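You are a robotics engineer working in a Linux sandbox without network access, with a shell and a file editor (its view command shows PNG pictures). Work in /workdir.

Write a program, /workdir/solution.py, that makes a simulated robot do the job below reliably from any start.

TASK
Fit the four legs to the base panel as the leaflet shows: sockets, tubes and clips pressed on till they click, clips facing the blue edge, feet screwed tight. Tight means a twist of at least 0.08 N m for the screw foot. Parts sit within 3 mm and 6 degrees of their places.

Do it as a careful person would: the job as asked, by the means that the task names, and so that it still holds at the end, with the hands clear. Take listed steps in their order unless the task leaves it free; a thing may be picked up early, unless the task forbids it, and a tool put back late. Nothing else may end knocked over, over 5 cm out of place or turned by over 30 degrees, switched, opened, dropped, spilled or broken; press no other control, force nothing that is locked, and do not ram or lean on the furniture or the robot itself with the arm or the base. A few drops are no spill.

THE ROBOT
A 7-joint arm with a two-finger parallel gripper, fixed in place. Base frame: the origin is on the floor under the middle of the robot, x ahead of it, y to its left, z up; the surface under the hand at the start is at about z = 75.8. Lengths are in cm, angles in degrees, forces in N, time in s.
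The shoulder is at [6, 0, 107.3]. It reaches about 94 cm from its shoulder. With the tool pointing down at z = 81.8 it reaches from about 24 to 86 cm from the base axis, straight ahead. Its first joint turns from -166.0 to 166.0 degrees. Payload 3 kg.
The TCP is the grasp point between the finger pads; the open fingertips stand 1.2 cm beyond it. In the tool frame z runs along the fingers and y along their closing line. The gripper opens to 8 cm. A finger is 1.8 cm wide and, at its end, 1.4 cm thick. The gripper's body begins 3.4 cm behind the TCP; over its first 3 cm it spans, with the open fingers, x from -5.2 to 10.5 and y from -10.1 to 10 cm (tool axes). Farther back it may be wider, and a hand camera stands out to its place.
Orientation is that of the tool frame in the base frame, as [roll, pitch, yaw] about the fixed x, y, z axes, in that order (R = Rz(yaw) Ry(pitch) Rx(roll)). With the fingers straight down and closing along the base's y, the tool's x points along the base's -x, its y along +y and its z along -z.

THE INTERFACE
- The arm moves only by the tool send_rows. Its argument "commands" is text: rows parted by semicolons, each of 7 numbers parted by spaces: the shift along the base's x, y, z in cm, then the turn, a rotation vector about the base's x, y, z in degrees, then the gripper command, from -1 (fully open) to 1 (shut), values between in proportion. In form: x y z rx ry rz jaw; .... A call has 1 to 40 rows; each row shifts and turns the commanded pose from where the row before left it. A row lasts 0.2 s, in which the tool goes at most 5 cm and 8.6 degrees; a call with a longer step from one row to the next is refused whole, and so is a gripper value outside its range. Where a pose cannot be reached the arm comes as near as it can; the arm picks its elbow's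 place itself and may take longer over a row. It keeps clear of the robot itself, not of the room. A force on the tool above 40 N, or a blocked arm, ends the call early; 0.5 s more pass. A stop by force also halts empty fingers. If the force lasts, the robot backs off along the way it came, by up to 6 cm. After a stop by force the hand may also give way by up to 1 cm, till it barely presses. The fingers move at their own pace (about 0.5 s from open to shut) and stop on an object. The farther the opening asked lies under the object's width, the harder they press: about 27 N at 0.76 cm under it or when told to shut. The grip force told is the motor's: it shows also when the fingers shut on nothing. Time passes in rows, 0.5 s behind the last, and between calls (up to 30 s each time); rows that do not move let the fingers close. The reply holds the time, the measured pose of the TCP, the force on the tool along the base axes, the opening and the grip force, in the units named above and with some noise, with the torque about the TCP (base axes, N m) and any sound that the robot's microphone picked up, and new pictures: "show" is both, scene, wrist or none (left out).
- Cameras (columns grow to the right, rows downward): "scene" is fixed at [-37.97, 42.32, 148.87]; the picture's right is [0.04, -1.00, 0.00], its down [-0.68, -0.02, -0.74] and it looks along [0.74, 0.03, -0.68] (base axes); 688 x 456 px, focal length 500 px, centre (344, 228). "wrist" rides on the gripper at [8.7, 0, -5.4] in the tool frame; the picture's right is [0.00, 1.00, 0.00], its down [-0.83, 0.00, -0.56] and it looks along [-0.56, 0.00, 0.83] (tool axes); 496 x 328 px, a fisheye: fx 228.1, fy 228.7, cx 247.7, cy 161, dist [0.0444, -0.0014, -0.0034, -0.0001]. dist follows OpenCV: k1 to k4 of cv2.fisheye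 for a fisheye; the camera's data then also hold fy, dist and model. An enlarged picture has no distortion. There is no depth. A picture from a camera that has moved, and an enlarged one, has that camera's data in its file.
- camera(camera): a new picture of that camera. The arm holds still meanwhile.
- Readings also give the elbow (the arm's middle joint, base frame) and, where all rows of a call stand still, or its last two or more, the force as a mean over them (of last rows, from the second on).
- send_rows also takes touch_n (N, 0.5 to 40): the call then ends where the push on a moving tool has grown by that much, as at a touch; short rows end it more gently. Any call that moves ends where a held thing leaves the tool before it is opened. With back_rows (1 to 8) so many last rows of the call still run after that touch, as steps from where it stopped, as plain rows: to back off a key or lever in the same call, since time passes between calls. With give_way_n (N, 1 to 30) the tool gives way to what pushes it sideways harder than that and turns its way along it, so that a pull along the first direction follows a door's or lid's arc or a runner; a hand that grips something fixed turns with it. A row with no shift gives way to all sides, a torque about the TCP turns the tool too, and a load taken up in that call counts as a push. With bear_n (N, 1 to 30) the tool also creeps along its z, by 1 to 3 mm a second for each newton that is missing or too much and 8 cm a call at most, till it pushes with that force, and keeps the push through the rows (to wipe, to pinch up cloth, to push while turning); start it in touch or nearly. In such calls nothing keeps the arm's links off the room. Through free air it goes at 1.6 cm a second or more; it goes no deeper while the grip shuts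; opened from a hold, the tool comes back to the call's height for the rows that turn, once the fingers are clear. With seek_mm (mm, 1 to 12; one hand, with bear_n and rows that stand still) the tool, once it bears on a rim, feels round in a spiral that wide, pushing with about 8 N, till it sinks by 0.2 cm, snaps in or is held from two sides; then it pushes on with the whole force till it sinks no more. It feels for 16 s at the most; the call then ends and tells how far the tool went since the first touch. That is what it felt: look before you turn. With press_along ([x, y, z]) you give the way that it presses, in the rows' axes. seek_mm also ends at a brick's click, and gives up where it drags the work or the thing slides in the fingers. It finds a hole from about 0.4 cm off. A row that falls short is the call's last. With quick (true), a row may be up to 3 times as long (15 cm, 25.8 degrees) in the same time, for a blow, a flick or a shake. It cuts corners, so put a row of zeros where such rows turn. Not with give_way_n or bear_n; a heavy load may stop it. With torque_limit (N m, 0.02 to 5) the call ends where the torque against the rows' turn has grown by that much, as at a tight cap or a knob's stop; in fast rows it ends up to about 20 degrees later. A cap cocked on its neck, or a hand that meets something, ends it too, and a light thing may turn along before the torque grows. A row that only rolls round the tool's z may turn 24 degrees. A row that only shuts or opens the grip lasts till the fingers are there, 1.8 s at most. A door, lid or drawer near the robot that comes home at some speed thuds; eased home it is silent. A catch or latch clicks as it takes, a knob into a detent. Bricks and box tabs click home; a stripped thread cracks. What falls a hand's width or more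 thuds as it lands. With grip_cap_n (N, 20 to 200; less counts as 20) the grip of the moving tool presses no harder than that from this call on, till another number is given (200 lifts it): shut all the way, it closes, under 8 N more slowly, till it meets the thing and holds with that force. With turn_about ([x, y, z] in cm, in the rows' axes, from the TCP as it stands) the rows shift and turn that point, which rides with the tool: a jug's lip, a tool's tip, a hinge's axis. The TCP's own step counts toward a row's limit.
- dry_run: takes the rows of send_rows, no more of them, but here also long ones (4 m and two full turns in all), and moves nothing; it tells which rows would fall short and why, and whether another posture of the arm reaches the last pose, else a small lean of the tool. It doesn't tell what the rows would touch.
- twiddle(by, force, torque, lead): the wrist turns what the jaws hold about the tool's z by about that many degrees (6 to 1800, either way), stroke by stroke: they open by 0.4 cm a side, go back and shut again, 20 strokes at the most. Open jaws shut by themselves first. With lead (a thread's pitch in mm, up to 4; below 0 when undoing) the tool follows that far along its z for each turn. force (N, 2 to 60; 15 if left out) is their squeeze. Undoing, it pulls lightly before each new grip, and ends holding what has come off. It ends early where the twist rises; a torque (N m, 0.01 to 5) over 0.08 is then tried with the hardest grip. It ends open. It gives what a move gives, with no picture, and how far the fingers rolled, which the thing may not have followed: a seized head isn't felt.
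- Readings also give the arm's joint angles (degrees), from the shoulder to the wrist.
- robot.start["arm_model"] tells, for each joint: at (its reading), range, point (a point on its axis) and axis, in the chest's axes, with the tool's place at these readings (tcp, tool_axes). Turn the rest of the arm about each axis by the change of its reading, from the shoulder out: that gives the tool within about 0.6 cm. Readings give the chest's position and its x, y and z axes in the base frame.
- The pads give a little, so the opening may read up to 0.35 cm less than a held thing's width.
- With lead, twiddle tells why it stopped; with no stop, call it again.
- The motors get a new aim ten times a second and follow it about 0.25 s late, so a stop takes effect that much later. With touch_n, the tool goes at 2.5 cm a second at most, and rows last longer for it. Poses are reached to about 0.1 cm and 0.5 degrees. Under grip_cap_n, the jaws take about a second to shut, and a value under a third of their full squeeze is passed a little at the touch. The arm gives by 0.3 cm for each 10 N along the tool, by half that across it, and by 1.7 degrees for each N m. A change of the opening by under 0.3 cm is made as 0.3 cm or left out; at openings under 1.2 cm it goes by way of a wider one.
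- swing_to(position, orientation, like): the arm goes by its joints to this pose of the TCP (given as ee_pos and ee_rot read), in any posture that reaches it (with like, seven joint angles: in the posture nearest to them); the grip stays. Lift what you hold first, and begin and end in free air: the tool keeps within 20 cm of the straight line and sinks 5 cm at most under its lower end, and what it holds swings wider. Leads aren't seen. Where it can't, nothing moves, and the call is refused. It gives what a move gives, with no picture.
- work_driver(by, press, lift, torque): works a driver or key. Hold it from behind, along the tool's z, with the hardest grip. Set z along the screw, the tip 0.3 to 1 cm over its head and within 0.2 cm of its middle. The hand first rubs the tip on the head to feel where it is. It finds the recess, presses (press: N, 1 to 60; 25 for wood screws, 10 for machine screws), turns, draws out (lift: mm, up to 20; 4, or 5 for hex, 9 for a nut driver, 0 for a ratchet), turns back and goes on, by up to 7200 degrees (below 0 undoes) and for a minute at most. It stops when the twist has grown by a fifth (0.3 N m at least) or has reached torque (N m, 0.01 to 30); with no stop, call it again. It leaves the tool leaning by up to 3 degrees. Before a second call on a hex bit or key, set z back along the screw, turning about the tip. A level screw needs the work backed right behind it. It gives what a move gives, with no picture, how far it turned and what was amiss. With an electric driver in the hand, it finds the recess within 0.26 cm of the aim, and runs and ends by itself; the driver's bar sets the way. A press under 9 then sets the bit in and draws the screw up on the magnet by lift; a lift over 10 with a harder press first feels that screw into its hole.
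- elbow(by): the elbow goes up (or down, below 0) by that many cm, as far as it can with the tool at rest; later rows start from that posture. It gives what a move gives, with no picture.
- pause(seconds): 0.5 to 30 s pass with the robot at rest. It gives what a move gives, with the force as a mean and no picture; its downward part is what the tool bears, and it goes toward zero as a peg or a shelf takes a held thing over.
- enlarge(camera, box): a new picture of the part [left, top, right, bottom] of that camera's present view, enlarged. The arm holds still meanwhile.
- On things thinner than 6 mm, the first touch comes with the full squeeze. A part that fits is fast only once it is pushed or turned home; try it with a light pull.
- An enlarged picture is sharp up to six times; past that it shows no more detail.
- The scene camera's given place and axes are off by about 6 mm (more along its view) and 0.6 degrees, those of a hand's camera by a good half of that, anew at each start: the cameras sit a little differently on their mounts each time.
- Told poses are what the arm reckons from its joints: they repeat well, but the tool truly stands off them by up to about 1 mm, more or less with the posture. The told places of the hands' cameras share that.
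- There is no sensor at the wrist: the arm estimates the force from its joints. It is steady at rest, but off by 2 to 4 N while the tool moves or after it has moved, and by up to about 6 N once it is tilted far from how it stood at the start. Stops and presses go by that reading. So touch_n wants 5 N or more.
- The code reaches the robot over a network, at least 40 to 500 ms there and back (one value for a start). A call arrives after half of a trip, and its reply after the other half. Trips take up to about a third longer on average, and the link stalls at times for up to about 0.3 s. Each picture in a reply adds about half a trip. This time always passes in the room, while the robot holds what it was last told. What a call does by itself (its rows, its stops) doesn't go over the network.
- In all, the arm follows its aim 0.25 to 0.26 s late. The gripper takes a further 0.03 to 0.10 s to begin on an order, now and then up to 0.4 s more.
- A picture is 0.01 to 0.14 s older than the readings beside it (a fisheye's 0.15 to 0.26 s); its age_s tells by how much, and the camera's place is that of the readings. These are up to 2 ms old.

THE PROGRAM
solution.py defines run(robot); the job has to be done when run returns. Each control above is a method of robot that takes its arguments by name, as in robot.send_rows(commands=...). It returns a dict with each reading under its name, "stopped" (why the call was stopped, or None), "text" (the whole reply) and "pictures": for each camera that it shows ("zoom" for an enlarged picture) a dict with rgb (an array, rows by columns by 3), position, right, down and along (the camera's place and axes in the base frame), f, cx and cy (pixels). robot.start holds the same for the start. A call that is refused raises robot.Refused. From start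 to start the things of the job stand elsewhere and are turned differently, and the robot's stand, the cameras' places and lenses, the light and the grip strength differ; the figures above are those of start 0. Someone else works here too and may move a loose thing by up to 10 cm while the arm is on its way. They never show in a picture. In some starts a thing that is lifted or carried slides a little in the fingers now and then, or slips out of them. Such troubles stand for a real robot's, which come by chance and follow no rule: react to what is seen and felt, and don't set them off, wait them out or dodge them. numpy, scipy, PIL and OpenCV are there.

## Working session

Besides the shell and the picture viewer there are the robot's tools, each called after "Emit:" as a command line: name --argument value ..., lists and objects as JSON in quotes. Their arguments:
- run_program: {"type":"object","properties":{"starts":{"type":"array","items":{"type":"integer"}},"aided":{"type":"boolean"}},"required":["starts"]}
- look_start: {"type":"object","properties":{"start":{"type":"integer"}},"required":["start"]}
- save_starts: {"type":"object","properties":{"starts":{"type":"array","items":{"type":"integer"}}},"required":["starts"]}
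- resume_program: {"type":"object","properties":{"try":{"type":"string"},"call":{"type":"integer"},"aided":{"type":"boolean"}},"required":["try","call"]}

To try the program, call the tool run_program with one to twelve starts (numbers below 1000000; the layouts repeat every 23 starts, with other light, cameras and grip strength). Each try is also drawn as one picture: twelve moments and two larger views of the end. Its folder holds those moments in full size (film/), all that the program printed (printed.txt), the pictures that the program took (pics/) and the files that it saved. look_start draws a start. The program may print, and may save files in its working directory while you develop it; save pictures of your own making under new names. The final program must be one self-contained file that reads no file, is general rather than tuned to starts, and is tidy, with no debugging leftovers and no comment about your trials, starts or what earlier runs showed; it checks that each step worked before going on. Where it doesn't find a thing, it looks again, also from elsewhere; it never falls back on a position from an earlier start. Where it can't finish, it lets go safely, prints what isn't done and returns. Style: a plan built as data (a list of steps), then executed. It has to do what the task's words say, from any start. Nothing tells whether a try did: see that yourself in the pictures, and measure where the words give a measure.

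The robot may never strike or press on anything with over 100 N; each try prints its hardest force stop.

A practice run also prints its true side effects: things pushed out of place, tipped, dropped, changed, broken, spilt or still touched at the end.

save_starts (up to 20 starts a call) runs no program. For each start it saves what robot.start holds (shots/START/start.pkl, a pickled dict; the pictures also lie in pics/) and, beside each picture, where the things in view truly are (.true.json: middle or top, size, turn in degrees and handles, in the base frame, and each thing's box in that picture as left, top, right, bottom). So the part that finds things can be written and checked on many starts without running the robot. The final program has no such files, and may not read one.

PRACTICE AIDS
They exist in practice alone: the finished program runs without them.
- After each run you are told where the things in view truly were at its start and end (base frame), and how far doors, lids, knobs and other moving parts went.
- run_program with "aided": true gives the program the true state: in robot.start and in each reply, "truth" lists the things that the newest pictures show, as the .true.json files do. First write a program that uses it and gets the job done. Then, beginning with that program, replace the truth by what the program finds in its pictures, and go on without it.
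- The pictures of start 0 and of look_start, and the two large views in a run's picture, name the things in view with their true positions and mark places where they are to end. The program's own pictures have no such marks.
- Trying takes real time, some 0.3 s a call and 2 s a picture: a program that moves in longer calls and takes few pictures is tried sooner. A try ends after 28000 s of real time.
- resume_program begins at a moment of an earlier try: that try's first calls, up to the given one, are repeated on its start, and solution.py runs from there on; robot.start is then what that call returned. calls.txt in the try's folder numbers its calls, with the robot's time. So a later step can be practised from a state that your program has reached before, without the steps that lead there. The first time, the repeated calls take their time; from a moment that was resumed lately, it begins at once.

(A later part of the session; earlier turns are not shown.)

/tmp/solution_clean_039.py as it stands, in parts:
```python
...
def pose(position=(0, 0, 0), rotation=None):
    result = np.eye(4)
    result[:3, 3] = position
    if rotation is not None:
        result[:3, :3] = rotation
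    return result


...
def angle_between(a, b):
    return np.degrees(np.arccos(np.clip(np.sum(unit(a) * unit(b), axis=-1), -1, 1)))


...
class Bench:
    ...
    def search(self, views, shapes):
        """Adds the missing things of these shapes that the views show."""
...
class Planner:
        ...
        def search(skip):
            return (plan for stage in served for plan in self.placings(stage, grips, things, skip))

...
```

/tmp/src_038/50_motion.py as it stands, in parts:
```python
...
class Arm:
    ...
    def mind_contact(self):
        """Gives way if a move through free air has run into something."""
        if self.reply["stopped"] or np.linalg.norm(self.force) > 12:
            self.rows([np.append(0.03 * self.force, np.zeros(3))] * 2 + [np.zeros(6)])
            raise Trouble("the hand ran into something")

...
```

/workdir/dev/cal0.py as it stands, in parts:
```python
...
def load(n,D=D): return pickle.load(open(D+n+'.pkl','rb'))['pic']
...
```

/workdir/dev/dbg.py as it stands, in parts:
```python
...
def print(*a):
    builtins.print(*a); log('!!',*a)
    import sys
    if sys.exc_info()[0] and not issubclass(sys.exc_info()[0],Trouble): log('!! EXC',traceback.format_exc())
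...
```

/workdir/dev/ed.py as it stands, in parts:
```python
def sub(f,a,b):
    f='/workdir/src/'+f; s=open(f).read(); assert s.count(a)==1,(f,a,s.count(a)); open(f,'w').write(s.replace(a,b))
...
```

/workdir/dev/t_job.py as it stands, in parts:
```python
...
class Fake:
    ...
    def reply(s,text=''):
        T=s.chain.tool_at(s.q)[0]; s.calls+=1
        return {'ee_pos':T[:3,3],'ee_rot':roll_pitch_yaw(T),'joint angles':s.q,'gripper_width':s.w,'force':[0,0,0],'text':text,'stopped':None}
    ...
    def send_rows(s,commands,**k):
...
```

```bash
cd /workdir; sed -n 185,330p runs/039_start88/calls.txt | awk '{printf "%s:%s:%s  ", $1,$2,$4} NR%6==0{print ""}'; echo; ls runs/039_start88/pics | head -150 | tr '\n' ' '; ls runs/039_start88/film; cat dev/dbg.py
```

```text
185:348.6:send_rows  186:352.3:send_rows  187:353.8:send_rows  188:355.6:send_rows  189:357.6:send_rows  190:360.3:swing_to  
191:362.3:swing_to  192:363.8:send_rows  193:364.1:enlarge  194:366.3:send_rows  195:369.4:send_rows  196:370.8:send_rows  
197:372.3:send_rows  198:373.8:send_rows  199:375.3:send_rows  200:376.8:send_rows  201:378.3:send_rows  202:379.8:send_rows  
203:381.2:send_rows  204:382.7:send_rows  205:384.7:send_rows  206:386.3:send_rows  207:387.8:send_rows  208:390.1:send_rows  
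209:390.5:enlarge  210:396.7:swing_to  211:398.4:swing_to  212:400.0:swing_to  213:401.7:swing_to  214:404.1:swing_to  
215:406.0:send_rows  216:406.4:enlarge  217:411.2:swing_to  218:412.3:send_rows  219:412.7:enlarge  220:415.6:swing_to  
221:416.7:send_rows  222:417.1:enlarge  223:419.2:swing_to  224:420.3:send_rows  225:420.7:enlarge  226:423.6:swing_to  
227:425.8:swing_to  228:427.9:swing_to  229:430.1:swing_to  230:431.2:send_rows  231:431.6:enlarge  232:433.3:send_rows  
233:435.4:swing_to  234:436.9:send_rows  235:437.3:enlarge  236:439.0:send_rows  237:440.5:send_rows  238:444.4:send_rows  
239:445.9:send_rows  240:447.7:send_rows  241:449.8:send_rows  242:451.8:swing_to  243:453.6:swing_to  244:455.3:swing_to  
245:457.8:swing_to  246:460.0:send_rows  247:460.4:enlarge  248:462.5:send_rows  249:464.0:send_rows  250:465.5:send_rows  
251:467.2:send_rows  252:471.7:swing_to  253:473.6:swing_to  254:476.1:swing_to  255:477.6:send_rows  256:477.9:enlarge  
257:480.2:send_rows  258:482.5:send_rows  259:484.5:send_rows  260:486.1:send_rows  261:487.4:send_rows  262:489.9:send_rows  
263:491.2:send_rows  264:493.3:swing_to  265:494.4:send_rows  266:494.8:enlarge  267:497.1:swing_to  268:498.2:send_rows  
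269:498.6:enlarge  270:505.0:send_rows  271:507.1:swing_to  272:508.6:send_rows  273:508.9:enlarge  274:510.7:send_rows  
275:514.4:send_rows  276:515.9:send_rows  277:517.2:send_rows  278:519.3:send_rows  279:522.0:swing_to  280:524.1:swing_to  
281:525.4:swing_to  282:526.9:send_rows  283:527.2:enlarge  284:529.0:send_rows  285:530.5:send_rows  286:532.2:send_rows  
287:536.0:swing_to  288:539.5:swing_to  289:543.0:swing_to  290:544.5:send_rows  291:544.9:enlarge  292:547.2:send_rows  
293:549.5:send_rows  294:551.5:send_rows  295:553.1:send_rows  296:554.4:send_rows  297:556.7:send_rows  298:558.0:send_rows  
299:560.0:swing_to  300:561.1:send_rows  301:561.5:enlarge  302:563.6:swing_to  303:564.7:send_rows  304:565.1:enlarge  
305:571.5:send_rows  306:573.7:swing_to  307:575.2:send_rows  308:575.6:enlarge  309:577.4:send_rows  310:581.3:send_rows  
311:582.7:send_rows  312:584.5:send_rows  313:586.6:send_rows  314:590.6:swing_to  315:594.0:swing_to  316:595.2:swing_to  
317:596.7:send_rows  318:597.1:enlarge  319:599.2:send_rows  320:600.7:send_rows  321:603.8:send_rows  322:605.3:send_rows  
323:606.8:send_rows  324:608.2:send_rows  325:609.7:send_rows  326:611.2:send_rows  327:612.7:send_rows  328:614.2:send_rows  
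329:615.7:send_rows  330:617.0:send_rows  
000_scene.json 000_scene.png 000_wrist.json 000_wrist.png 001_scene.json 001_scene.png 005_zoom.json 005_zoom.png 008_zoom.json 008_zoom.png 014_zoom.json 014_zoom.png 020_zoom.json 020_zoom.png 025_zoom.json 025_zoom.png 029_zoom.json 029_zoom.png 034_zoom.json 034_zoom.png 038_zoom.json 038_zoom.png 041_zoom.json 041_zoom.png 045_zoom.json 045_zoom.png 050_zoom.json 050_zoom.png 054_zoom.json 054_zoom.png 058_zoom.json 058_zoom.png 061_zoom.json 061_zoom.png 066_zoom.json 066_zoom.png 078_zoom.json 078_zoom.png 097_zoom.json 097_zoom.png 102_zoom.json 102_zoom.png 113_zoom.json 113_zoom.png 131_zoom.json 131_zoom.png 136_zoom.json 136_zoom.png 146_zoom.json 146_zoom.png 162_zoom.json 162_zoom.png 178_zoom.json 178_zoom.png 183_zoom.json 183_zoom.png 193_zoom.json 193_zoom.png 209_zoom.json 209_zoom.png 214_zoom.json 214_zoom.png 218_zoom.json 218_zoom.png 228_zoom.json 228_zoom.png 245_zoom.json 245_zoom.png 253_zoom.json 253_zoom.png 256_zoom.json 256_zoom.png 259_zoom.json 259_zoom.png 263_zoom.json 263_zoom.png 269_zoom.json 269_zoom.png 273_zoom.json 273_zoom.png 286_zoom.json 286_zoom.png 296_zoom.json 296_zoom.png 306_zoom.json 306_zoom.png 310_zoom.json 310_zoom.png 314_zoom.json 314_zoom.png 325_zoom.json 325_zoom.png 333_zoom.json 333_zoom.png 344_zoom.json 344_zoom.png 347_zoom.json 347_zoom.png 351_zoom.json 351_zoom.png 362_zoom.json 362_zoom.png 379_zoom.json 379_zoom.png 384_zoom.json 384_zoom.png 396_zoom.json 396_zoom.png 411_zoom.json 411_zoom.png 420_zoom.json 420_zoom.png 429_zoom.json 429_zoom.png 440_zoom.json 440_zoom.png 450_zoom.json 450_zoom.png 467_zoom.json 467_zoom.png 472_zoom.json 472_zoom.png 475_zoom.json 475_zoom.png 479_zoom.json 479_zoom.png 483_zoom.json 483_zoom.png 488_zoom.json 488_zoom.png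 497_zoom.json 497_zoom.png 509_zoom.json 509_zoom.png 519_zoom.json 519_zoom.png 534_zoom.json 534_zoom.png 543_zoom.json 543_zoom.png 553_zoom.json 553_zoom.png 570_zoom.json 570_zoom.png 578_zoom.json 578_zoom.png 590_zoom.json 590_zoom.png 593_zoom.json 593_zoom.png 00_0s.png
01_39s.png
02_73s.png
03_165s.png
04_257s.png
05_356s.png
06_553s.png
07_737s.png
08_910s.png
09_1123s.png
10_1338s.png
11_1607s.png
# ---- development aids
import pickle, time, builtins, traceback
np.set_printoptions(precision=2, suppress=True, linewidth=200)
_log=open('log.txt','w'); _t0=time.time(); _S=dict(n=0,truth=None)
def log(*a): builtins.print(*[('%.2f'%x if isinstance(x,float) else x) for x in a],file=_log,flush=True)
def print(*a):
    builtins.print(*a); log('!!',*a)
    import sys
    if sys.exc_info()[0] and not issubclass(sys.exc_info()[0],Trouble): log('!! EXC',traceback.format_exc())
_call=Arm.call
def _c(self,name,**a):
    _S['n']+=1
    try: return _call(self,name,**a)
    finally:
        r=self.reply
        extra=[t.split('; the commanded')[0] for t in r['text'].split('\n') if not t.startswith(('clock','ee_','force:','ft_','gripper_w','grip_f','joint a','elbow','chest','joints allow','mean f','stops so','truth'))]
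        log('   ',_S['n'],name[:5],r['clock'],r['ee_pos'],r['ee_rot'],'F',self.force.round(1).tolist(),'w',r['gripper_width'],'q',self.joints.round().astype(int).tolist() if name=='swing_to' else '',('dq %.1f'%np.abs(self.joints-a['like']).max()) if 'like' in a else '',{k:v for k,v in a.items() if k not in('commands','like','position','orientation')} or '','|'.join(extra)[:400])
Arm.call=_c
_pic=Arm.picture
def _p(self,point,radius):
    rob=self.robot
    class Spy:
        start=rob.start
        def enlarge(s,**k):
            r=rob.enlarge(**k); _S['truth']=r.get('truth'); return r
    self.robot=Spy()
    try: v=_pic(self,point,radius)
    finally: self.robot=rob
    _S['n']+=1; v.n=_S['n']; job=_S.get('job')
    pickle.dump(dict(rgb=v.rgb,told=v.told,f=v.focal,c=v.centre,tool=v.tool,opening=v.opening,mount=self.mount,point=point,truth=_S['truth'],load=self.load and (self.load.shape.name,self.load.pose),things=job and job.bench and [(t.shape.name,t.pose,t.fitted) for t in job.bench.things]),open('v%04d.pkl'%v.n,'wb'))
    log('   ',v.n,'picture',np.round(point,1),radius)
    return v
Arm.picture=_p
def _tr(t):
    l=[x for x in _S['truth'] or [] if t.shape.name in x['name']]
    if not l: return ''
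    x=min(l,key=lambda x:np.linalg.norm(x['centre']-t.middle)); return 'TRUE-est %s yaw %s tilt %s'%(np.array(x['centre'])-t.middle,x['yaw'],x['tilt'])
def _d(a,b):
    m=inverse(a)@b; return '%s %s'%(m[:3,3],np.degrees(Rotation.from_matrix(m[:3,:3]).as_rotvec()).round(1))
def _wrap(name,before=None,after=None):
    f=getattr(Job,name)
    def g(self,*a,**k):
        _S['job']=self; keep=before(self,*a) if before else None
        r=f(self,*a,**k)
        if after: after(self,r,keep,*a)
        return r
    setattr(Job,name,g)
def _stock(s): log('stock',[s.bench.missing(x) for x in COUNTS],' '.join('%s%.2f'%(t.shape.name[0],t.score) for t in s.bench.things if not t.fitted),'T',time.time()-_t0)
_wrap('fit_part',lambda s,shape,leg:log('==',shape.name,leg,'T',time.time()-_t0))
_wrap('screw_tight',lambda s,leg:log('== screw',leg))
_wrap('survey',after=lambda s,r,k:(log('mount',s.arm.mount[:3,3]),_stock(s)))
_wrap('look_around',after=lambda s,r,k,p:_stock(s))
_wrap('straighten',lambda s,p,seen:_S['n'],lambda s,r,k,p,seen:k!=_S['n'] and log('STRAIGHTENED'))
_wrap('recover',lambda s:log('recover'))
_wrap('take',lambda s,p:log('take',p.part.shape.name,p.part.middle,p.grip.kind,'cost',float(p.cost),'open',float(p.opening),'path',len(p.path)),lambda s,r,k,p:log('took w',s.arm.opening))
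_wrap('set_down',lambda s,st,*a:log('set_down',st[0].middle,len(st)))
_wrap('see_again',lambda s,p,v:p.middle,lambda s,r,k,p,v:log('see_again',v.n,p.middle-k,'score',float(match(p,[v],s.bench.besides(p))),_tr(p)))
_wrap('see_load',lambda s,v:s.arm.load.pose,lambda s,r,k,v:log('see_load',v.n,'score',float(r.score),'tcp moved',_d(np.eye(4),s.arm.load.pose@inverse(k)),_tr(r)))
_wrap('aim',after=lambda s,r,k,g,h:log('aim offset',((r@s.arm.load.pose)[:3,3]-g.pose[:3,3])[:2]))
_wrap('confirm',after=lambda s,r,k,p:log('confirm',_S['n'],*(('score',float(r.score),'off',r.middle-p.middle,_d(aligned(p.pose,r),r.pose).split('] ')[1]) if r else ('FAILED',)),_tr(p).replace('est','goal')))
_route=Router.route
def _r(self,a,b,m,n):
    r=_route(self,a,b,m,n)
    if n: log('route',m,None if r is None else len(r))
    return r
Router.route=_r
_bc=end_vote
def end_vote(t,z,v,o):
    r=_bc(t,z,v,o); log('vote',t.shape.name,v.n,z,r,'up %.1f'%t.pose[2,2],_tr(t)); return r
_wrap('nudge',after=lambda s,r,k,p:log('NUDGE',p.shape.name,p.middle,r))
_run=run
def run(robot):
    try: _run(robot)
    except Exception: log(traceback.format_exc()); raise
    finally:
        import resource; log('END T',time.time()-_t0,'calls',_S['n'],'cpu',time.process_time(),'MB',resource.getrusage(0).ru_maxrss//1024)
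```

```bash
cd /workdir; md5sum solution.py; python - <<'E'
import json,glob,cv2,numpy as np
fs=sorted(glob.glob('runs/039_start88/pics/*_zoom.png'))
calls=[l.split() for l in open('runs/039_start88/calls.txt')]
en=[int(c[0]) for c in calls if c[3]=='enlarge']
print(len(fs),len(en))
m=dict(zip(en,fs))
ims=[]
for n in (235,247,256,273,283,291,308,318):
    im=cv2.imread(m[n]); im=cv2.resize(im,(400,400)); cv2.putText(im,str(n),(5,25),0,0.9,(0,255,255),2); ims.append(im)
    j=json.load(open(m[n][:-3]+'json')); print(n,m[n],np.round(j['position'],1),np.round(j['along'],2))
cv2.imwrite('/tmp/s88.png',np.vstack([np.hstack(ims[:4]),np.hstack(ims[4:])]))
E
```

```text
a91412d317a6c955cfc3f1d1d3875c42  solution.py
93 93
235 runs/039_start88/pics/273_zoom.png [40.2 39.8 87.1] [ 0.49  0.28 -0.83]
247 runs/039_start88/pics/286_zoom.png [ 59.  -25.2  98.5] [-0.15  0.82 -0.56]
256 runs/039_start88/pics/296_zoom.png [41.7 -4.7 86.4] [ 0.56 -0.   -0.83]
273 runs/039_start88/pics/314_zoom.png [43.9 -4.6 88.8] [ 0.57  0.01 -0.82]
283 runs/039_start88/pics/325_zoom.png [ 58.9 -25.1  96.2] [-0.14  0.81 -0.56]
291 runs/039_start88/pics/333_zoom.png [63.2 -8.4 86.4] [-0.52  0.19 -0.83]
308 runs/039_start88/pics/351_zoom.png [65.2 -9.1 88.9] [-0.52  0.19 -0.83]
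318 runs/039_start88/pics/362_zoom.png [ 56.2 -24.9  98.4] [ 0.28  0.78 -0.56]
```

View /tmp/s88.png

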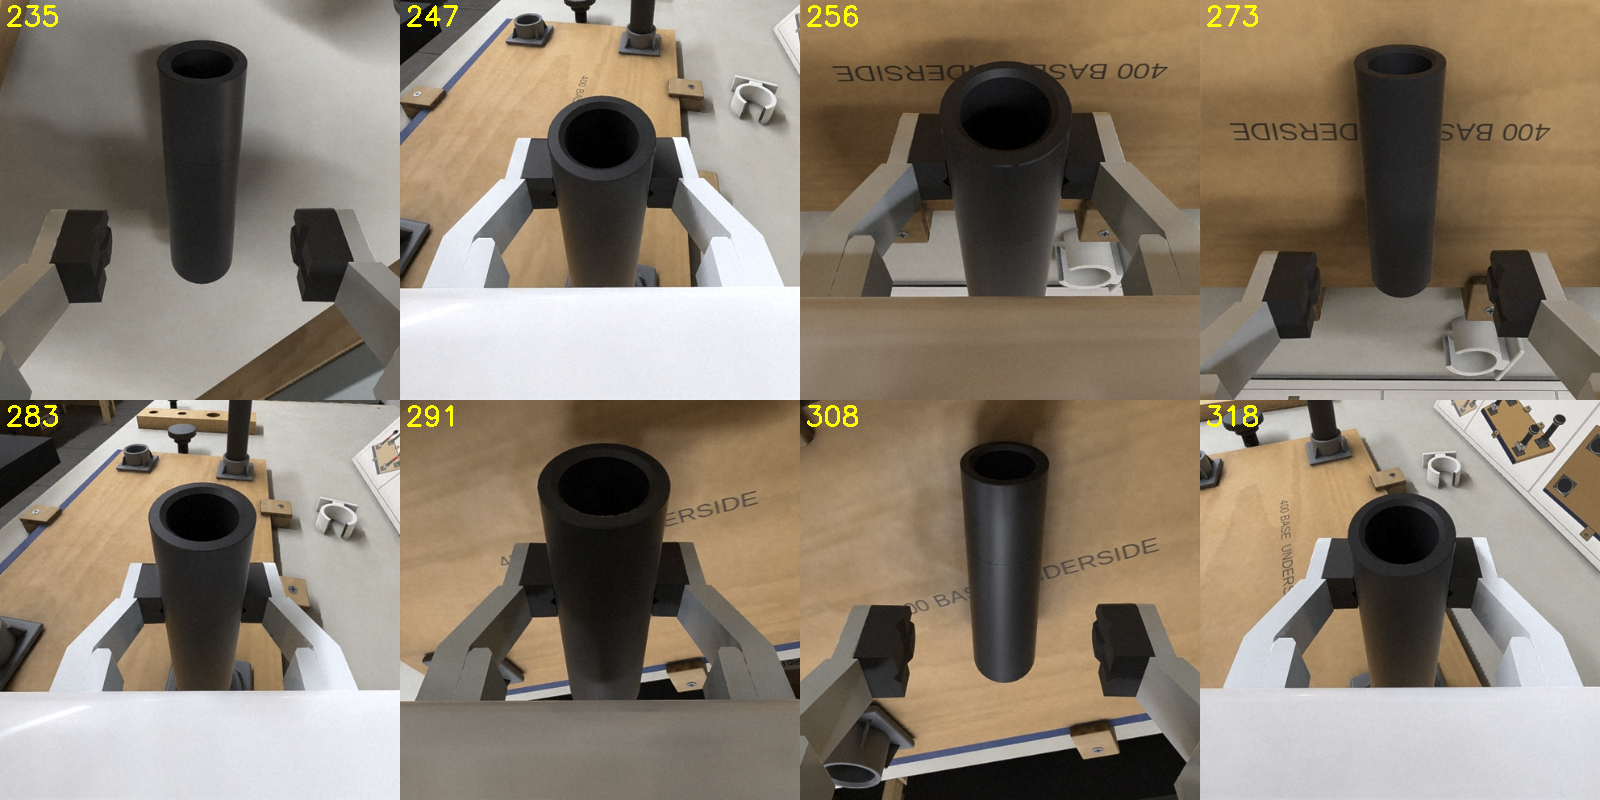

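```bash
cd /workdir; cat > solution.py <<'E'
def run(robot):
    print(robot.start["text"])
    r = robot.pause(seconds=1)
    print(r["text"])
    robot.camera(camera="scene")
    for _ in range(3):
        r = robot.send_rows(commands="0 0 0.6 0 0 0 1; 0 0 0 0 0 0 1; 0 0 0 0 0 0 1")
        print(r["ee_pos"], r.get("mean force"), r["force"], r["stopped"])
E
```

```text
(no output)
```

Emit:
resume_program --try "039_start88" --call 249

```text
start 88: the program ran to its end; ended at 471 s after 5 calls; force stops 0; side effects: ul tube2 is still touched; picture: runs/040_start88/film.png
truly, at the start (base frame, cm): leg socket middle [72.0, 15.0, 75.9], turned -61.0 degrees; leg socket middle [52.2, -55.4, 75.9], turned -172.0 degrees; leg socket middle [60.4, 23.2, 75.9], turned -43.0 degrees; leg socket middle [73.3, -19.7, 75.9], turned 100.0 degrees; leg tube middle [65.9, 36.2, 75.6], turned 19.0 degrees; leg tube middle [39.2, -31.2, 75.5], turned 0.0 degrees; leg tube middle [50.6, 45.7, 75.6], turned -150.0 degrees; leg tube middle [72.4, -36.2, 75.6], turned -152.0 degrees; kickboard clip middle [71.5, 1.4, 75.2], turned 165.0 degrees; kickboard clip middle [59.1, -28.8, 75.2], turned -6.0 degrees; screw foot middle [47.5, 18.6, 76.6], turned 53.0 degrees; screw foot middle [33.4, -17.1, 76.6], turned -105.0 degrees; screw foot middle [38.1, 46.4, 76.6], turned -81.0 degrees; screw foot middle [48.5, -28.2, 76.6], turned 15.0 degrees; drilled block middle [47.5, -43.5, 75.6], turned -90.0 degrees
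truly, at the end (base frame, cm): leg socket middle [41.8, 10.0, 76.7], turned -90.0 degrees; leg socket middle [58.2, 10.0, 76.7], turned 90.0 degrees; leg socket middle [58.2, -20.0, 76.7], turned 90.0 degrees; leg socket middle [41.8, -20.0, 76.7], turned 90.0 degrees; leg tube middle [58.2, 10.0, 82.1], turned -23.0 degrees; leg tube middle [39.2, -31.2, 75.5], turned 0.0 degrees; leg tube middle [58.1, -19.8, 86.7], turned -80.0 degrees; kickboard clip middle [71.5, 1.4, 75.2], turned 165.0 degrees; kickboard clip middle [59.1, -28.8, 75.2], turned -6.0 degrees; screw foot middle [47.5, 18.6, 76.6], turned 53.0 degrees; screw foot middle [33.4, -17.1, 76.6], turned -105.0 degrees; screw foot middle [38.1, 46.4, 76.6], turned -81.0 degrees; screw foot middle [48.5, -28.2, 76.6], turned 15.0 degrees; drilled block middle [47.5, -43.5, 75.6], turned -90.0 degrees; leaflet middle [88.3, -1.2, 87.3], turned -91.0 degrees
clock: 464.0
ee_pos: [58.18, -19.83, 88.55]
ee_rot: [-77.4, -89.5, -2.6]
force: [-0.2, 2.3, -12.0]
mean force: [0.09, 2.5, -11.87]
ft_torque: [1.23, 0.18, 0.28]
gripper_width: 3.02
grip_force: 34.8
joint angles: [-43.6, 60.5, 6.8, 73.0, 47.9, 121.1, 37.8]
elbow: [29.5, -20.98, 115.69]
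joints allow a turn about the tool's z of: [80.0, -280.0]
chest position: [-0.02, -0.0, 107.3]
chest axes: [[1.0, 0.0, 0.0], [0.0, 1.0, 0.0], [0.0, 0.0, 1.0]]
clock: 465.9
ee_pos: [58.18, -19.84, 88.55]
ee_rot: [-77.2, -89.5, -2.8]
force: [-0.2, 2.2, -12.0]
mean force: [-0.13, 2.31, -12.0]
ft_torque: [1.24, 0.19, 0.26]
gripper_width: 3.02
grip_force: 34.6
joint angles: [-43.6, 60.5, 6.8, 73.0, 47.9, 121.1, 37.8]
elbow: [29.5, -20.98, 115.69]
chest position: [-0.02, -0.0, 107.3]
chest axes: [[1.0, 0.0, 0.0], [0.0, 1.0, 0.0], [0.0, 0.0, 1.0]]
[58.16, -19.79, 89.15] [-0.58, 1.16, -11.28] [-0.6, 1.1, -11.3] None
[58.16, -19.81, 89.75] [0.49, 3.06, -11.05] [0.5, 3.4, -10.8] None
[58.17, -19.82, 90.34] [0.25, 2.54, -10.89] [0.3, 2.3, -10.9] None
```

```bash
cd /workdir; cp /tmp/solution_clean_039.py solution.py; python - <<'E'
import re,glob,numpy as np
vals=[]
for f in sorted(glob.glob('runs/03[0-8]_*/log.txt')):
    best=(0,)
    for l in open(f):
        if ' swing ' in l and 'stopped' not in l:
            m=re.search(r'F \[([^\]]*)\]',l)
            if m:
                v=np.array([float(x) for x in m.group(1).split(',')])
                if np.linalg.norm(v)>best[0]: best=(round(float(np.linalg.norm(v)),1),v.tolist(),re.search(r'q \[[^\]]*\]',l).group(0))
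    vals.append((best,f))
vals.sort(key=lambda x:-x[0][0])
for v in vals[:12]: print(v)
print(len(vals),np.percentile([v[0][0] for v in vals],[10,50,90]))
E
python - <<'E'
calls=[l.split() for l in open('/workdir/runs/039_start90/calls.txt')]
t=0;s=''
for c in calls:
    d=float(c[1])-t;t=float(c[1])
    s+={'send_rows':'%.1f '%d,'swing_to':'S ','enlarge':'[E%s]\n'%c[0],'twiddle':'TW ','camera':'C '}[c[3]]
print(s)
E
```

```text
((10.2, [-6.1, -7.7, -2.6], 'q [83, 68, -14, 62, -66, 99, -52]'), 'runs/031_start22/log.txt')
((9.4, [-3.9, 6.5, -5.6], 'q [-36, 50, 2, 87, 33, 127, 23]'), 'runs/038_start80/log.txt')
((9.2, [-0.8, -8.6, 3.1], 'q [10, 43, 5, 92, 38, 128, 28]'), 'runs/034_start58/log.txt')
((9.1, [0.6, 0.7, 9.1], 'q [4, 17, 2, 122, 32, 73, 32]'), 'runs/031_start21/log.txt')
((7.5, [2.2, 5.7, 4.4], 'q [-33, 50, 4, 90, 36, 123, 25]'), 'runs/038_start84/log.txt')
((6.5, [-2.6, 5.9, -0.6], 'q [-35, 74, 9, 45, 44, 139, 45]'), 'runs/035_start64/log.txt')
((6.5, [-5.7, -2.4, -2.1], 'q [-23, 5, 46, 136, 48, 48, 72]'), 'runs/036_start68/log.txt')
((6.0, [0.4, -2.6, -5.4], 'q [90, 56, 1, 77, -17, 124, -12]'), 'runs/034_start43/log.txt')
((5.9, [4.9, 1.0, 3.2], 'q [46, -6, 1, 122, -24, 73, -64]'), 'runs/038_start83/log.txt')
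((5.8, [-2.0, -2.4, 4.9], 'q [52, 60, 2, 65, 2, 106, 4]'), 'runs/031_start54/log.txt')
((5.8, [-2.0, 1.7, -5.2], 'q [24, 30, 4, 89, 23, 99, -64]'), 'runs/037_start68/log.txt')
((5.7, [-4.9, 2.6, -1.4], 'q [-46, 27, 1, 135, 66, 98, 16]'), 'runs/035_start62/log.txt')
44 [3.43 4.85 7.2 ]
C S 1.0 [E4]
S 1.0 [E7]
S S 1.0 [E11]
S 1.0 [E14]
S 1.1 [E17]
S 1.0 [E20]
S 1.8 [E23]
S 1.0 [E26]
S 1.0 [E29]
S S 1.0 [E33]
S S 1.0 [E37]
S 1.7 [E40]
S 1.0 [E43]
S 1.8 [E46]
31.3 S S 1.4 [E51]
1.7 3.5 1.5 1.4 1.3 1.8 2.0 S S 1.4 [E62]
2.4 2.1 1.4 1.4 1.4 1.4 1.4 1.4 1.5 1.4 1.4 1.4 1.4 2.0 1.5 1.2 2.3 [E80]
3.3 S 2.2 [E84]
1.6 3.8 1.4 1.7 2.0 S S 1.4 [E93]
2.3 2.2 1.4 1.4 1.4 1.4 1.4 1.3 1.5 1.4 1.4 1.4 2.0 1.5 1.2 2.5 [E110]
3.0 S S 1.4 [E115]
1.6 3.6 1.4 2.0 2.0 S 1.4 S 1.0 [E125]
S 1.0 [E128]
4.5 S 1.4 [E132]
1.6 3.6 1.5 1.7 2.0 S S 1.4 [E141]
2.3 2.3 1.4 1.4 1.4 1.4 1.4 1.4 1.4 1.4 2.0 1.6 1.3 2.4 [E156]
3.0 S S 1.4 [E161]
1.6 3.6 1.4 1.7 2.0 S S 1.4 1.4 [E171]
2.2 1.4 1.4 2.1 1.4 1.4 1.4 1.4 1.4 1.4 1.4 1.4 2.0 1.0 1.2 2.4 [E188]
S S 1.0 [E192]
1.4 S 1.4 [E196]
1.7 3.6 1.4 1.2 2.0 S S 2.1 [E205]
2.0 1.4 1.4 2.8 1.4 1.4 1.4 1.4 1.5 1.4 1.4 1.4 1.4 1.9 1.5 1.2 2.2 [E223]
S S 1.0 [E227]
S S 1.0 [E231]
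1.3 S 1.4 [E235]
1.6 3.7 1.4 1.8 2.1 S S S 1.4 [E245]
1.6 1.4 1.5 2.9 1.5 1.4 1.3 1.5 1.4 1.4 1.4 1.5 1.4 1.3 2.0 1.5 1.0 2.2 [E264]
S S S S S 0.9 [E271]
1.4 S 1.4 [E275]
1.6 1.4 3.9 1.3 1.8 1.9 1.1 1.8 S S S S 1.4 [E289]
2.0 3.0 1.4 1.4 1.3 1.5 1.4 1.4 1.4 1.9 1.6 1.2 2.4 [E303]
S S S S 1.0 [E309]
S S 1.0 [E313]
1.6 S 1.4 [E317]
1.6 3.7 1.4 1.4 1.7 2.0 1.3 2.4 S S S 1.4 [E330]
2.0 1.5 3.1 1.4 1.4 1.4 1.4 1.4 1.4 1.5 1.4 1.5 1.5 1.2 2.3 [E346]
S S S 1.0 [E351]
S 1.0 [E354]
1.3 S 1.4 [E358]
1.6 3.8 1.4 1.7 2.1 S S S S 1.5 [E369]
2.1 1.3 1.4 7.5 1.4 1.4 1.4 1.4 1.4 1.4 1.2 1.4 1.6 1.5 1.2 2.4 [E386]
S S S S S S S S 1.0 [E396]
S 1.0 [E399]
1.3 S 1.4 [E403]
1.6 3.8 1.4 1.7 2.1 S S S 1.4 [E413]
2.0 1.4 7.5 1.4 1.4 1.4 1.4 1.4 1.4 1.4 1.4 1.9 1.0 1.0 2.4 [E429]
2.5 S S S 1.4 [E435]
1.7 3.6 1.4 1.7 2.0 S S S 1.6 [E445]
2.0 1.4 1.4 2.8 1.5 1.2 1.3 2.4 [E454]
1.8 S 1.4 [E458]
S 1.4 3.6 1.4 TW TW 1.0 2.4 [E467]
2.8 S S S 1.4 [E473]
1.6 3.8 1.4 1.8 2.0 1.9 1.3 S S 1.5 [E484]
2.0 2.9 1.4 1.6 1.2 2.2 [E491]
1.9 S 1.4 [E495]
S 1.4 3.6 1.4 1.4 TW TW 1.4 2.5 [E505]
3.1 S S 1.4 [E510]
1.6 3.8 1.4 1.7 2.0 1.2 1.6 1.4 S S 1.0 [E522]
S 1.0 [E525]
3.5 S 1.4 [E529]
1.6 1.4 3.8 1.4 1.7 2.0 S S S S 1.5 [E541]
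2.0 1.4 2.8 1.5 1.6 1.2 2.4 [E549]
1.9 S S S 1.4 [E555]
S 1.4 3.8 1.5 TW TW 1.6 2.4 [E564]
3.0 S S 1.4 [E569]
1.7 3.6 1.4 1.7 1.9 1.4 S 1.0 [E578]
S 1.0 [E581]
3.3 S 1.4 [E585]
1.7 3.8 1.4 1.7 2.0 S S S S 2.1 1.4 [E597]
2.0 1.5 1.4 2.8 1.5 1.6 1.2 2.2 [E606]
1.4 S S 1.4 [E611]
S 1.4 3.6 1.4 TW TW 1.0 2.2 [E620]
1.4 S 1.0 [E624]
```

```bash
cd /workdir; cat > solution.py <<'E'
def run(robot):
    print(robot.start["text"])
E
sed -n 368,387p runs/039_start90/calls.txt | tr '\n' ';'
```

```text
368 648.1 s send_rows;369 648.4 s enlarge;370 650.5 s send_rows;371 651.8 s send_rows;372 653.2 s send_rows;373 660.7 s send_rows;374 662.1 s send_rows;375 663.5 s send_rows;376 664.9 s send_rows;377 666.3 s send_rows;378 667.7 s send_rows;379 669.1 s send_rows;380 670.3 s send_rows;381 671.7 s send_rows;382 673.3 s send_rows;383 674.8 s send_rows;384 676.0 s send_rows;385 678.4 s send_rows;386 678.7 s enlarge;387 682.2 s swing_to;
```

Emit:
resume_program --try "039_start90" --call 380

```text
start 90: the program ran to its end; ended at 670 s after 0 calls; force stops 1, the hardest at 40 N; side effects: ul clip0 is still touched; picture: runs/041_start90/film.png
truly, at the start (base frame, cm): leg socket middle [36.6, 63.3, 75.9], turned 22.0 degrees; leg socket middle [58.3, 6.7, 75.9], turned -75.0 degrees; leg socket middle [24.0, 50.7, 75.9], turned 37.0 degrees; leg socket middle [72.3, 21.4, 75.9], turned -47.0 degrees; leg tube middle [46.5, 69.7, 75.6], turned -1.0 degrees; leg tube middle [55.8, -4.6, 75.6], turned -69.0 degrees; leg tube middle [17.8, 40.3, 75.6], turned -140.0 degrees; leg tube middle [68.9, 38.6, 75.6], turned 159.0 degrees; kickboard clip middle [57.6, 50.4, 75.2], turned 23.0 degrees; kickboard clip middle [90.3, 11.8, 75.2], turned 156.0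 degrees; screw foot middle [13.4, 70.2, 75.9], turned -152.0 degrees; screw foot middle [44.1, 8.6, 76.6], turned 83.0 degrees; screw foot middle [33.6, 74.1, 76.6], turned 161.0 degrees; screw foot middle [72.5, -11.1, 75.9], turned 113.0 degrees; drilled block middle [14.5, 61.4, 75.6], turned -40.0 degrees
truly, at the end (base frame, cm): leg socket middle [50.8, 15.4, 76.7], turned 45.0 degrees; leg socket middle [41.2, 48.2, 76.7], turned 135.0 degrees; leg socket middle [62.4, 27.0, 76.6], turned -45.0 degrees; leg socket middle [29.6, 36.6, 76.7], turned -45.0 degrees; leg tube middle [41.1, 48.2, 82.1], turned -15.0 degrees; leg tube middle [50.8, 15.4, 82.1], turned -16.0 degrees; leg tube middle [29.5, 36.6, 82.1], turned 105.0 degrees; leg tube middle [62.4, 27.0, 82.1], turned -45.0 degrees; kickboard clip middle [29.1, 36.2, 79.8], turned -45.0 degrees; kickboard clip middle [90.3, 11.8, 75.2], turned 156.0 degrees; screw foot middle [44.1, 8.6, 76.6], turned 83.0 degrees; screw foot middle [33.6, 74.1, 76.6], turned 161.0 degrees; screw foot middle [72.5, -11.1, 75.9], turned 113.0 degrees; drilled block middle [14.5, 61.4, 75.6], turned -40.0 degrees
clock: 670.3
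ee_pos: [27.52, 34.58, 80.38]
ee_rot: [180.0, -42.5, 45.0]
force: [1.1, -0.6, 2.1]
ft_torque: [-0.64, 0.1, 0.11]
gripper_width: 4.6
grip_force: 41.3
joint angles: [53.9, 12.6, 4.7, 152.2, -158.9, 28.2, -9.5]
elbow: [14.2, 12.38, 136.3]
joints allow a turn about the tool's z of: [220.0, -210.0]
chest position: [-0.01, -0.02, 107.29]
chest axes: [[1.0, 0.0, 0.0], [0.0, 1.0, 0.0001], [0.0, -0.0001, 1.0]]
heard: snap
stops so far: 1, the hardest at 40 N
stopped in row 2: the force on the tool passed its limit at 40 N (the readings are from after the stop); the commanded pose is now the measured one
```

```bash
cd /workdir; cp /tmp/solution_clean_039.py solution.py; ls runs | tail -3
```

```text
039_start91
040_start88
041_start90
```

```bash
cd /workdir; python - <<'E'
exec(open('/workdir/dev/ed.py').read())
sub('50_motion.py','''        """Gives way if a move through free air has run into something."""
        if self.reply["stopped"] or np.linalg.norm(self.force) > 12:
''','''        """Gives way if a move through free air has run into something. A tilted tool reads forces less truly."""
        limit = 12 + 0.1 * angle_between(self.pose[:3, 2], -Z)
        if self.reply["stopped"] or np.linalg.norm(self.force) > limit:
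''')
E
dev/mk clean; diff solution.py /tmp/solution_clean_039.py; awk 'length>120' solution.py | wc -l; cp solution.py /tmp/solution_clean_042.py; md5sum solution.py
```

```text
1294,1296c1294,1295
<         """Gives way if a move through free air has run into something. A tilted tool reads forces less truly."""
<         limit = 12 + 0.1 * angle_between(self.pose[:3, 2], -Z)
<         if self.reply["stopped"] or np.linalg.norm(self.force) > limit:
---
>         """Gives way if a move through free air has run into something."""
>         if self.reply["stopped"] or np.linalg.norm(self.force) > 12:
0
5fe0993addc0010ef94ffa24e1318bcb  solution.py
```

Emit:
run_program --starts '[92,93,94,95,96,97,98]'

```text
start 92: the program ran to its end; ended at 1299 s after 638 calls; force stops 0; side effects: none; picture: runs/042_start92/film.png
truly, at the start (base frame, cm): leg socket middle [24.1, 45.2, 75.9], turned 61.0 degrees; leg socket middle [80.2, -1.0, 75.9], turned -65.0 degrees; leg socket middle [47.9, 65.7, 75.9], turned 77.0 degrees; leg socket middle [71.0, 44.6, 75.9], turned 105.0 degrees; leg tube middle [16.0, 67.1, 75.6], turned 42.0 degrees; leg tube middle [47.5, 11.1, 75.6], turned -146.0 degrees; leg tube middle [6.0, 60.3, 75.6], turned 82.0 degrees; leg tube middle [87.9, 21.5, 75.6], turned -45.0 degrees; kickboard clip middle [30.2, 53.7, 75.2], turned 48.0 degrees; kickboard clip middle [78.0, 26.6, 75.2], turned -180.0 degrees; screw foot middle [23.8, 78.8, 76.6], turned -54.0 degrees; screw foot middle [92.4, 8.8, 76.6], turned -131.0 degrees; screw foot middle [11.2, 49.7, 75.9], turned -3.0 degrees; screw foot middle [42.7, 19.1, 76.6], turned -165.0 degrees; drilled block middle [75.0, 6.4, 75.6], turned -45.0 degrees
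truly, at the end (base frame, cm): leg socket middle [65.9, 30.6, 76.7], turned 45.0 degrees; leg socket middle [54.3, 19.0, 76.7], turned -45.0 degrees; leg socket middle [44.7, 51.8, 76.7], turned -135.0 degrees; leg socket middle [33.1, 40.2, 76.7], turned -45.0 degrees; leg tube middle [44.7, 51.7, 82.1], turned -25.0 degrees; leg tube middle [65.9, 30.6, 82.1], turned 3.0 degrees; leg tube middle [33.1, 40.1, 82.1], turned 106.0 degrees; leg tube middle [54.3, 19.0, 82.1], turned -13.0 degrees; kickboard clip middle [32.6, 39.7, 79.9], turned -44.0 degrees; kickboard clip middle [53.9, 18.5, 79.9], turned -45.0 degrees; screw foot middle [65.9, 30.5, 87.7], turned 80.0 degrees; screw foot middle [33.1, 40.1, 87.7], turned 81.0 degrees; screw foot middle [54.3, 19.0, 87.7], turned -30.0 degrees; screw foot middle [44.6, 51.7, 87.7], turned 72.0 degrees
press on the rear left socket: the part slipped out of the fingers
All four legs are fitted.

start 93: the program ran to its end; ended at 1248 s after 592 calls; force stops 0; side effects: none; picture: runs/042_start93/film.png
truly, at the start (base frame, cm): leg socket middle [41.3, 52.6, 75.9], turned 52.0 degrees; leg socket middle [41.1, -47.0, 75.9], turned 178.0 degrees; leg socket middle [43.3, 27.3, 75.9], turned -43.0 degrees; leg socket middle [71.8, -41.2, 75.9], turned -106.0 degrees; leg tube middle [69.7, 24.0, 75.6], turned 104.0 degrees; leg tube middle [68.5, -10.1, 75.6], turned 41.0 degrees; leg tube middle [56.1, 26.0, 75.6], turned 161.0 degrees; leg tube middle [51.3, -26.3, 75.6], turned -118.0 degrees; kickboard clip middle [69.7, 7.6, 75.2], turned -60.0 degrees; kickboard clip middle [62.8, -24.9, 75.2], turned 23.0 degrees; screw foot middle [50.1, 51.5, 76.6], turned 103.0 degrees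; screw foot middle [34.1, -23.0, 76.6], turned 19.0 degrees; screw foot middle [58.7, 48.2, 76.6], turned 133.0 degrees; screw foot middle [55.3, -50.0, 76.6], turned 114.0 degrees; drilled block middle [47.5, 38.5, 75.6], turned -90.0 degrees
truly, at the end (base frame, cm): leg socket middle [58.2, -15.0, 76.7], turned -90.0 degrees; leg socket middle [41.8, 15.0, 76.7], turned 0.0 degrees; leg socket middle [41.8, -15.0, 76.7], turned -90.0 degrees; leg socket middle [58.2, 15.0, 76.7], turned 90.0 degrees; leg tube middle [41.8, -15.0, 82.1], turned -60.0 degrees; leg tube middle [41.8, 15.0, 82.1], turned 130.0 degrees; leg tube middle [58.2, 15.0, 82.1], turned 70.0 degrees; leg tube middle [58.2, -15.1, 82.1], turned -70.0 degrees; kickboard clip middle [41.2, -15.0, 79.9], turned -90.0 degrees; kickboard clip middle [41.2, 15.0, 79.9], turned -90.0 degrees; screw foot middle [58.2, -15.1, 87.7], turned -66.0 degrees; screw foot middle [41.8, -15.0, 87.7], turned 74.0 degrees; screw foot middle [41.8, 15.0, 87.7], turned -148.0 degrees; screw foot middle [58.3, 14.9, 87.7], turned 147.0 degrees
press on the front right socket: the part slipped out of the fingers
All four legs are fitted.

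start 94: the program ran to its end; ended at 1326 s after 592 calls; force stops 0; side effects: none; picture: runs/042_start94/film.png
truly, at the start (base frame, cm): leg socket middle [13.7, 45.6, 75.9], turned -46.0 degrees; leg socket middle [49.4, 7.4, 75.9], turned -40.0 degrees; leg socket middle [50.4, 57.1, 75.9], turned -62.0 degrees; leg socket middle [58.9, 18.2, 75.9], turned -110.0 degrees; leg tube middle [-4.1, 55.5, 75.6], turned -167.0 degrees; leg tube middle [64.0, -8.8, 75.5], turned -106.0 degrees; leg tube middle [13.8, 78.1, 75.6], turned -100.0 degrees; leg tube middle [70.1, -6.0, 75.6], turned 169.0 degrees; kickboard clip middle [30.7, 66.1, 75.2], turned -167.0 degrees; kickboard clip middle [82.0, 30.0, 75.2], turned 55.0 degrees; screw foot middle [21.8, 33.5, 76.6], turned 15.0 degrees; screw foot middle [77.9, -1.6, 76.6], turned 22.0 degrees; screw foot middle [2.6, 68.7, 76.6], turned -32.0 degrees; screw foot middle [82.9, 9.6, 76.6], turned -41.0 degrees; drilled block middle [67.9, 6.4, 75.6], turned -45.0 degrees
truly, at the end (base frame, cm): leg socket middle [37.6, 51.8, 76.7], turned -45.0 degrees; leg socket middle [58.8, 30.6, 76.7], turned -135.0 degrees; leg socket middle [26.0, 40.2, 76.7], turned -45.0 degrees; leg socket middle [47.2, 19.0, 76.7], turned 45.0 degrees; leg tube middle [47.2, 18.9, 82.1], turned -46.0 degrees; leg tube middle [58.8, 30.5, 82.1], turned -30.0 degrees; leg tube middle [37.6, 51.8, 82.1], turned -15.0 degrees; leg tube middle [26.0, 40.1, 82.1], turned 105.0 degrees; kickboard clip middle [46.8, 18.5, 79.9], turned -45.0 degrees; kickboard clip middle [25.6, 39.7, 79.9], turned -46.0 degrees; screw foot middle [47.2, 18.9, 87.7], turned -146.0 degrees; screw foot middle [58.8,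 30.5, 87.7], turned 19.0 degrees; screw foot middle [37.7, 51.8, 87.7], turned 145.0 degrees; screw foot middle [26.1, 40.1, 87.7], turned -121.0 degrees
press on the rear left socket: the socket is not where it was
All four legs are fitted.

start 95: the program ran to its end; ended at 1420 s after 641 calls; force stops 0; side effects: none; picture: runs/042_start95/film.png
truly, at the start (base frame, cm): leg socket middle [42.7, 54.7, 75.9], turned -97.0 degrees; leg socket middle [42.0, -23.0, 75.9], turned 65.0 degrees; leg socket middle [62.5, 29.0, 75.9], turned 153.0 degrees; leg socket middle [52.4, -24.5, 75.9], turned -48.0 degrees; leg tube middle [38.6, 35.1, 75.6], turned 124.0 degrees; leg tube middle [36.8, -44.6, 75.6], turned -146.0 degrees; leg tube middle [76.7, 42.5, 75.6], turned 119.0 degrees; leg tube middle [73.7, -13.0, 75.6], turned 141.0 degrees; kickboard clip middle [75.4, 12.0, 75.2], turned 161.0 degrees; kickboard clip middle [69.0, -25.7, 75.2], turned 175.0 degrees; screw foot middle [51.8, 32.3, 76.6], turned -117.0 degrees; screw foot middle [74.8, -36.0, 76.6], turned -148.0 degrees; screw foot middle [56.8, 56.0, 76.6], turned 15.0 degrees; screw foot middle [52.3, -41.8, 76.6], turned -75.0 degrees; drilled block middle [52.5, 43.5, 75.6], turned -90.0 degrees
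truly, at the end (base frame, cm): leg socket middle [63.2, -10.0, 76.7], turned 180.0 degrees; leg socket middle [46.8, 20.0, 76.7], turned 90.0 degrees; leg socket middle [46.8, -10.0, 76.7], turned 90.0 degrees; leg socket middle [63.2, 20.0, 76.7], turned 0.0 degrees; leg tube middle [63.3, 20.0, 82.1], turned 90.0 degrees; leg tube middle [46.8, 20.0, 82.1], turned 60.0 degrees; leg tube middle [46.8, -10.0, 82.1], turned -48.0 degrees; leg tube middle [63.2, -10.0, 82.1], turned -80.0 degrees; kickboard clip middle [46.2, 20.0, 79.9], turned -90.0 degrees; kickboard clip middle [46.2, -10.0, 79.9], turned -90.0 degrees; screw foot middle [46.8, -10.0, 87.7], turned 67.0 degrees; screw foot middle [63.3, 20.0, 87.7], turned -105.0 degrees; screw foot middle [63.2, -10.0, 87.7], turned 145.0 degrees; screw foot middle [46.8, 20.0, 87.7], turned 8.0 degrees
press on the rear left socket: the part slipped out of the fingers
press on the front left socket: the part slipped out of the fingers
All four legs are fitted.

start 96: the program ran to its end; ended at 1560 s after 683 calls; force stops 0; side effects: none; picture: runs/042_start96/film.png
truly, at the start (base frame, cm): leg socket middle [15.6, 50.2, 75.9], turned 90.0 degrees; leg socket middle [58.9, 16.2, 75.9], turned 49.0 degrees; leg socket middle [28.2, 60.1, 75.9], turned -61.0 degrees; leg socket middle [51.2, 11.3, 75.9], turned -44.0 degrees; leg tube middle [-3.3, 46.6, 75.6], turned -45.0 degrees; leg tube middle [35.1, 11.9, 75.6], turned 138.0 degrees; leg tube middle [15.2, 76.1, 75.6], turned 14.0 degrees; leg tube middle [45.6, 1.9, 75.6], turned -17.0 degrees; kickboard clip middle [41.6, 55.4, 75.2], turned 69.0 degrees; kickboard clip middle [68.4, 23.4, 75.2], turned 27.0 degrees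; screw foot middle [8.3, 64.8, 76.6], turned 124.0 degrees; screw foot middle [63.0, -13.1, 76.6], turned -70.0 degrees; screw foot middle [15.5, 32.8, 76.6], turned 120.0 degrees; screw foot middle [60.3, 31.6, 76.6], turned -113.0 degrees; drilled block middle [64.3, 2.8, 75.6], turned -45.0 degrees
truly, at the end (base frame, cm): leg socket middle [34.1, 48.2, 76.7], turned 45.0 degrees; leg socket middle [22.5, 36.6, 76.7], turned -45.0 degrees; leg socket middle [55.3, 27.0, 76.7], turned -135.0 degrees; leg socket middle [43.7, 15.4, 76.7], turned -135.0 degrees; leg tube middle [22.5, 36.6, 82.1], turned 105.0 degrees; leg tube middle [43.7, 15.4, 82.1], turned -27.0 degrees; leg tube middle [34.1, 48.2, 82.1], turned 125.0 degrees; leg tube middle [55.3, 27.0, 82.1], turned -35.0 degrees; kickboard clip middle [43.3, 15.0, 79.9], turned -45.0 degrees; kickboard clip middle [22.0, 36.2, 79.9], turned -45.0 degrees; screw foot middle [22.5, 36.6, 87.7], turned 88.0 degrees; screw foot middle [34.1, 48.2, 87.7], turned 78.0 degrees; screw foot middle [43.7, 15.4, 87.7], turned -10.0 degrees; screw foot middle [55.3, 27.0, 87.7], turned 37.0 degrees
press on the front left clip: the part slipped out of the fingers
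put in the rear right foot: the part slipped out of the fingers
All four legs are fitted.

start 97: the program ran to its end; ended at 1446 s after 638 calls; force stops 0; side effects: none; picture: runs/042_start97/film.png
truly, at the start (base frame, cm): leg socket middle [38.0, 67.9, 75.9], turned 118.0 degrees; leg socket middle [84.2, 30.3, 75.9], turned -139.0 degrees; leg socket middle [24.9, 60.0, 75.9], turned 14.0 degrees; leg socket middle [64.2, 51.4, 75.9], turned -130.0 degrees; leg tube middle [23.4, 83.2, 75.6], turned -158.0 degrees; leg tube middle [85.1, 10.8, 75.6], turned -148.0 degrees; leg tube middle [7.3, 68.6, 75.6], turned 51.0 degrees; leg tube middle [65.1, 21.2, 75.6], turned 132.0 degrees; kickboard clip middle [37.6, 81.1, 75.2], turned -171.0 degrees; kickboard clip middle [68.8, 39.4, 75.2], turned -145.0 degrees; screw foot middle [0.6, 65.7, 76.6], turned -20.0 degrees; screw foot middle [50.3, 13.1, 76.6], turned -156.0 degrees; screw foot middle [21.9, 37.1, 76.6], turned -16.0 degrees; screw foot middle [74.4, -3.5, 76.6], turned -150.0 degrees
truly, at the end (base frame, cm): leg socket middle [62.4, 34.1, 76.7], turned -135.0 degrees; leg socket middle [50.8, 22.5, 76.7], turned -45.0 degrees; leg socket middle [29.6, 43.7, 76.7], turned -45.0 degrees; leg socket middle [41.2, 55.3, 76.7], turned -135.0 degrees; leg tube middle [50.8, 22.5, 82.1], turned -28.0 degrees; leg tube middle [62.4, 34.0, 82.1], turned -55.0 degrees; leg tube middle [29.6, 43.7, 82.1], turned 104.0 degrees; leg tube middle [41.2, 55.2, 82.1], turned 135.0 degrees; kickboard clip middle [29.1, 43.3, 79.9], turned -46.0 degrees; kickboard clip middle [50.3, 22.1, 79.9], turned -45.0 degrees; screw foot middle [62.5, 34.0, 87.7], turned -174.0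 degrees; screw foot middle [29.6, 43.7, 87.7], turned 174.0 degrees; screw foot middle [50.8, 22.5, 87.7], turned 134.0 degrees; screw foot middle [41.2, 55.2, 87.7], turned 169.0 degrees; leaflet middle [73.3, 66.0, 87.3], turned -44.0 degrees
All four legs are fitted.

start 98: the program ran to its end; ended at 1333 s after 579 calls; force stops 0; side effects: none; picture: runs/042_start98/film.png
truly, at the start (base frame, cm): leg socket middle [10.3, 40.2, 75.9], turned 82.0 degrees; leg socket middle [72.5, -9.2, 75.9], turned 62.0 degrees; leg socket middle [18.8, 50.7, 75.9], turned -128.0 degrees; leg socket middle [58.8, 16.1, 75.9], turned 141.0 degrees; leg tube middle [34.6, 57.9, 75.6], turned 147.0 degrees; leg tube middle [45.8, 4.0, 75.6], turned -14.0 degrees; leg tube middle [5.4, 63.9, 75.6], turned 31.0 degrees; leg tube middle [80.6, 1.9, 75.6], turned 113.0 degrees; kickboard clip middle [23.5, 77.3, 75.2], turned 95.0 degrees; kickboard clip middle [67.2, 21.4, 75.2], turned -95.0 degrees; screw foot middle [-2.8, 51.6, 76.6], turned 82.0 degrees; screw foot middle [83.5, 22.8, 76.6], turned -138.0 degrees; screw foot middle [15.2, 32.2, 76.6], turned -164.0 degrees; screw foot middle [58.9, -0.3, 77.2], turned -44.0 degrees; drilled block middle [11.1, 56.4, 75.6], turned -51.0 degrees
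truly, at the end (base frame, cm): leg socket middle [43.7, 15.4, 76.7], turned -45.0 degrees; leg socket middle [34.1, 48.2, 76.7], turned 135.0 degrees; leg socket middle [22.5, 36.6, 76.7], turned 135.0 degrees; leg socket middle [55.3, 27.0, 76.7], turned -45.0 degrees; leg tube middle [34.1, 48.2, 82.1], turned 135.0 degrees; leg tube middle [55.3, 27.0, 82.1], turned -54.0 degrees; leg tube middle [22.5, 36.6, 82.1], turned 105.0 degrees; leg tube middle [43.7, 15.4, 82.1], turned -16.0 degrees; kickboard clip middle [22.1, 36.2, 79.9], turned -45.0 degrees; kickboard clip middle [43.3, 15.0, 79.9], turned -45.0 degrees; screw foot middle [34.0, 48.3, 87.7], turned -79.0 degrees; screw foot middle [22.4, 36.6, 87.7], turned 40.0 degrees; screw foot middle [43.7, 15.4, 87.7], turned 54.0 degrees; screw foot middle [55.3, 27.0, 87.7], turned -96.0 degrees
All four legs are fitted.
```

```bash
cd /workdir; md5sum solution.py
```

```text
5fe0993addc0010ef94ffa24e1318bcb  solution.py
```

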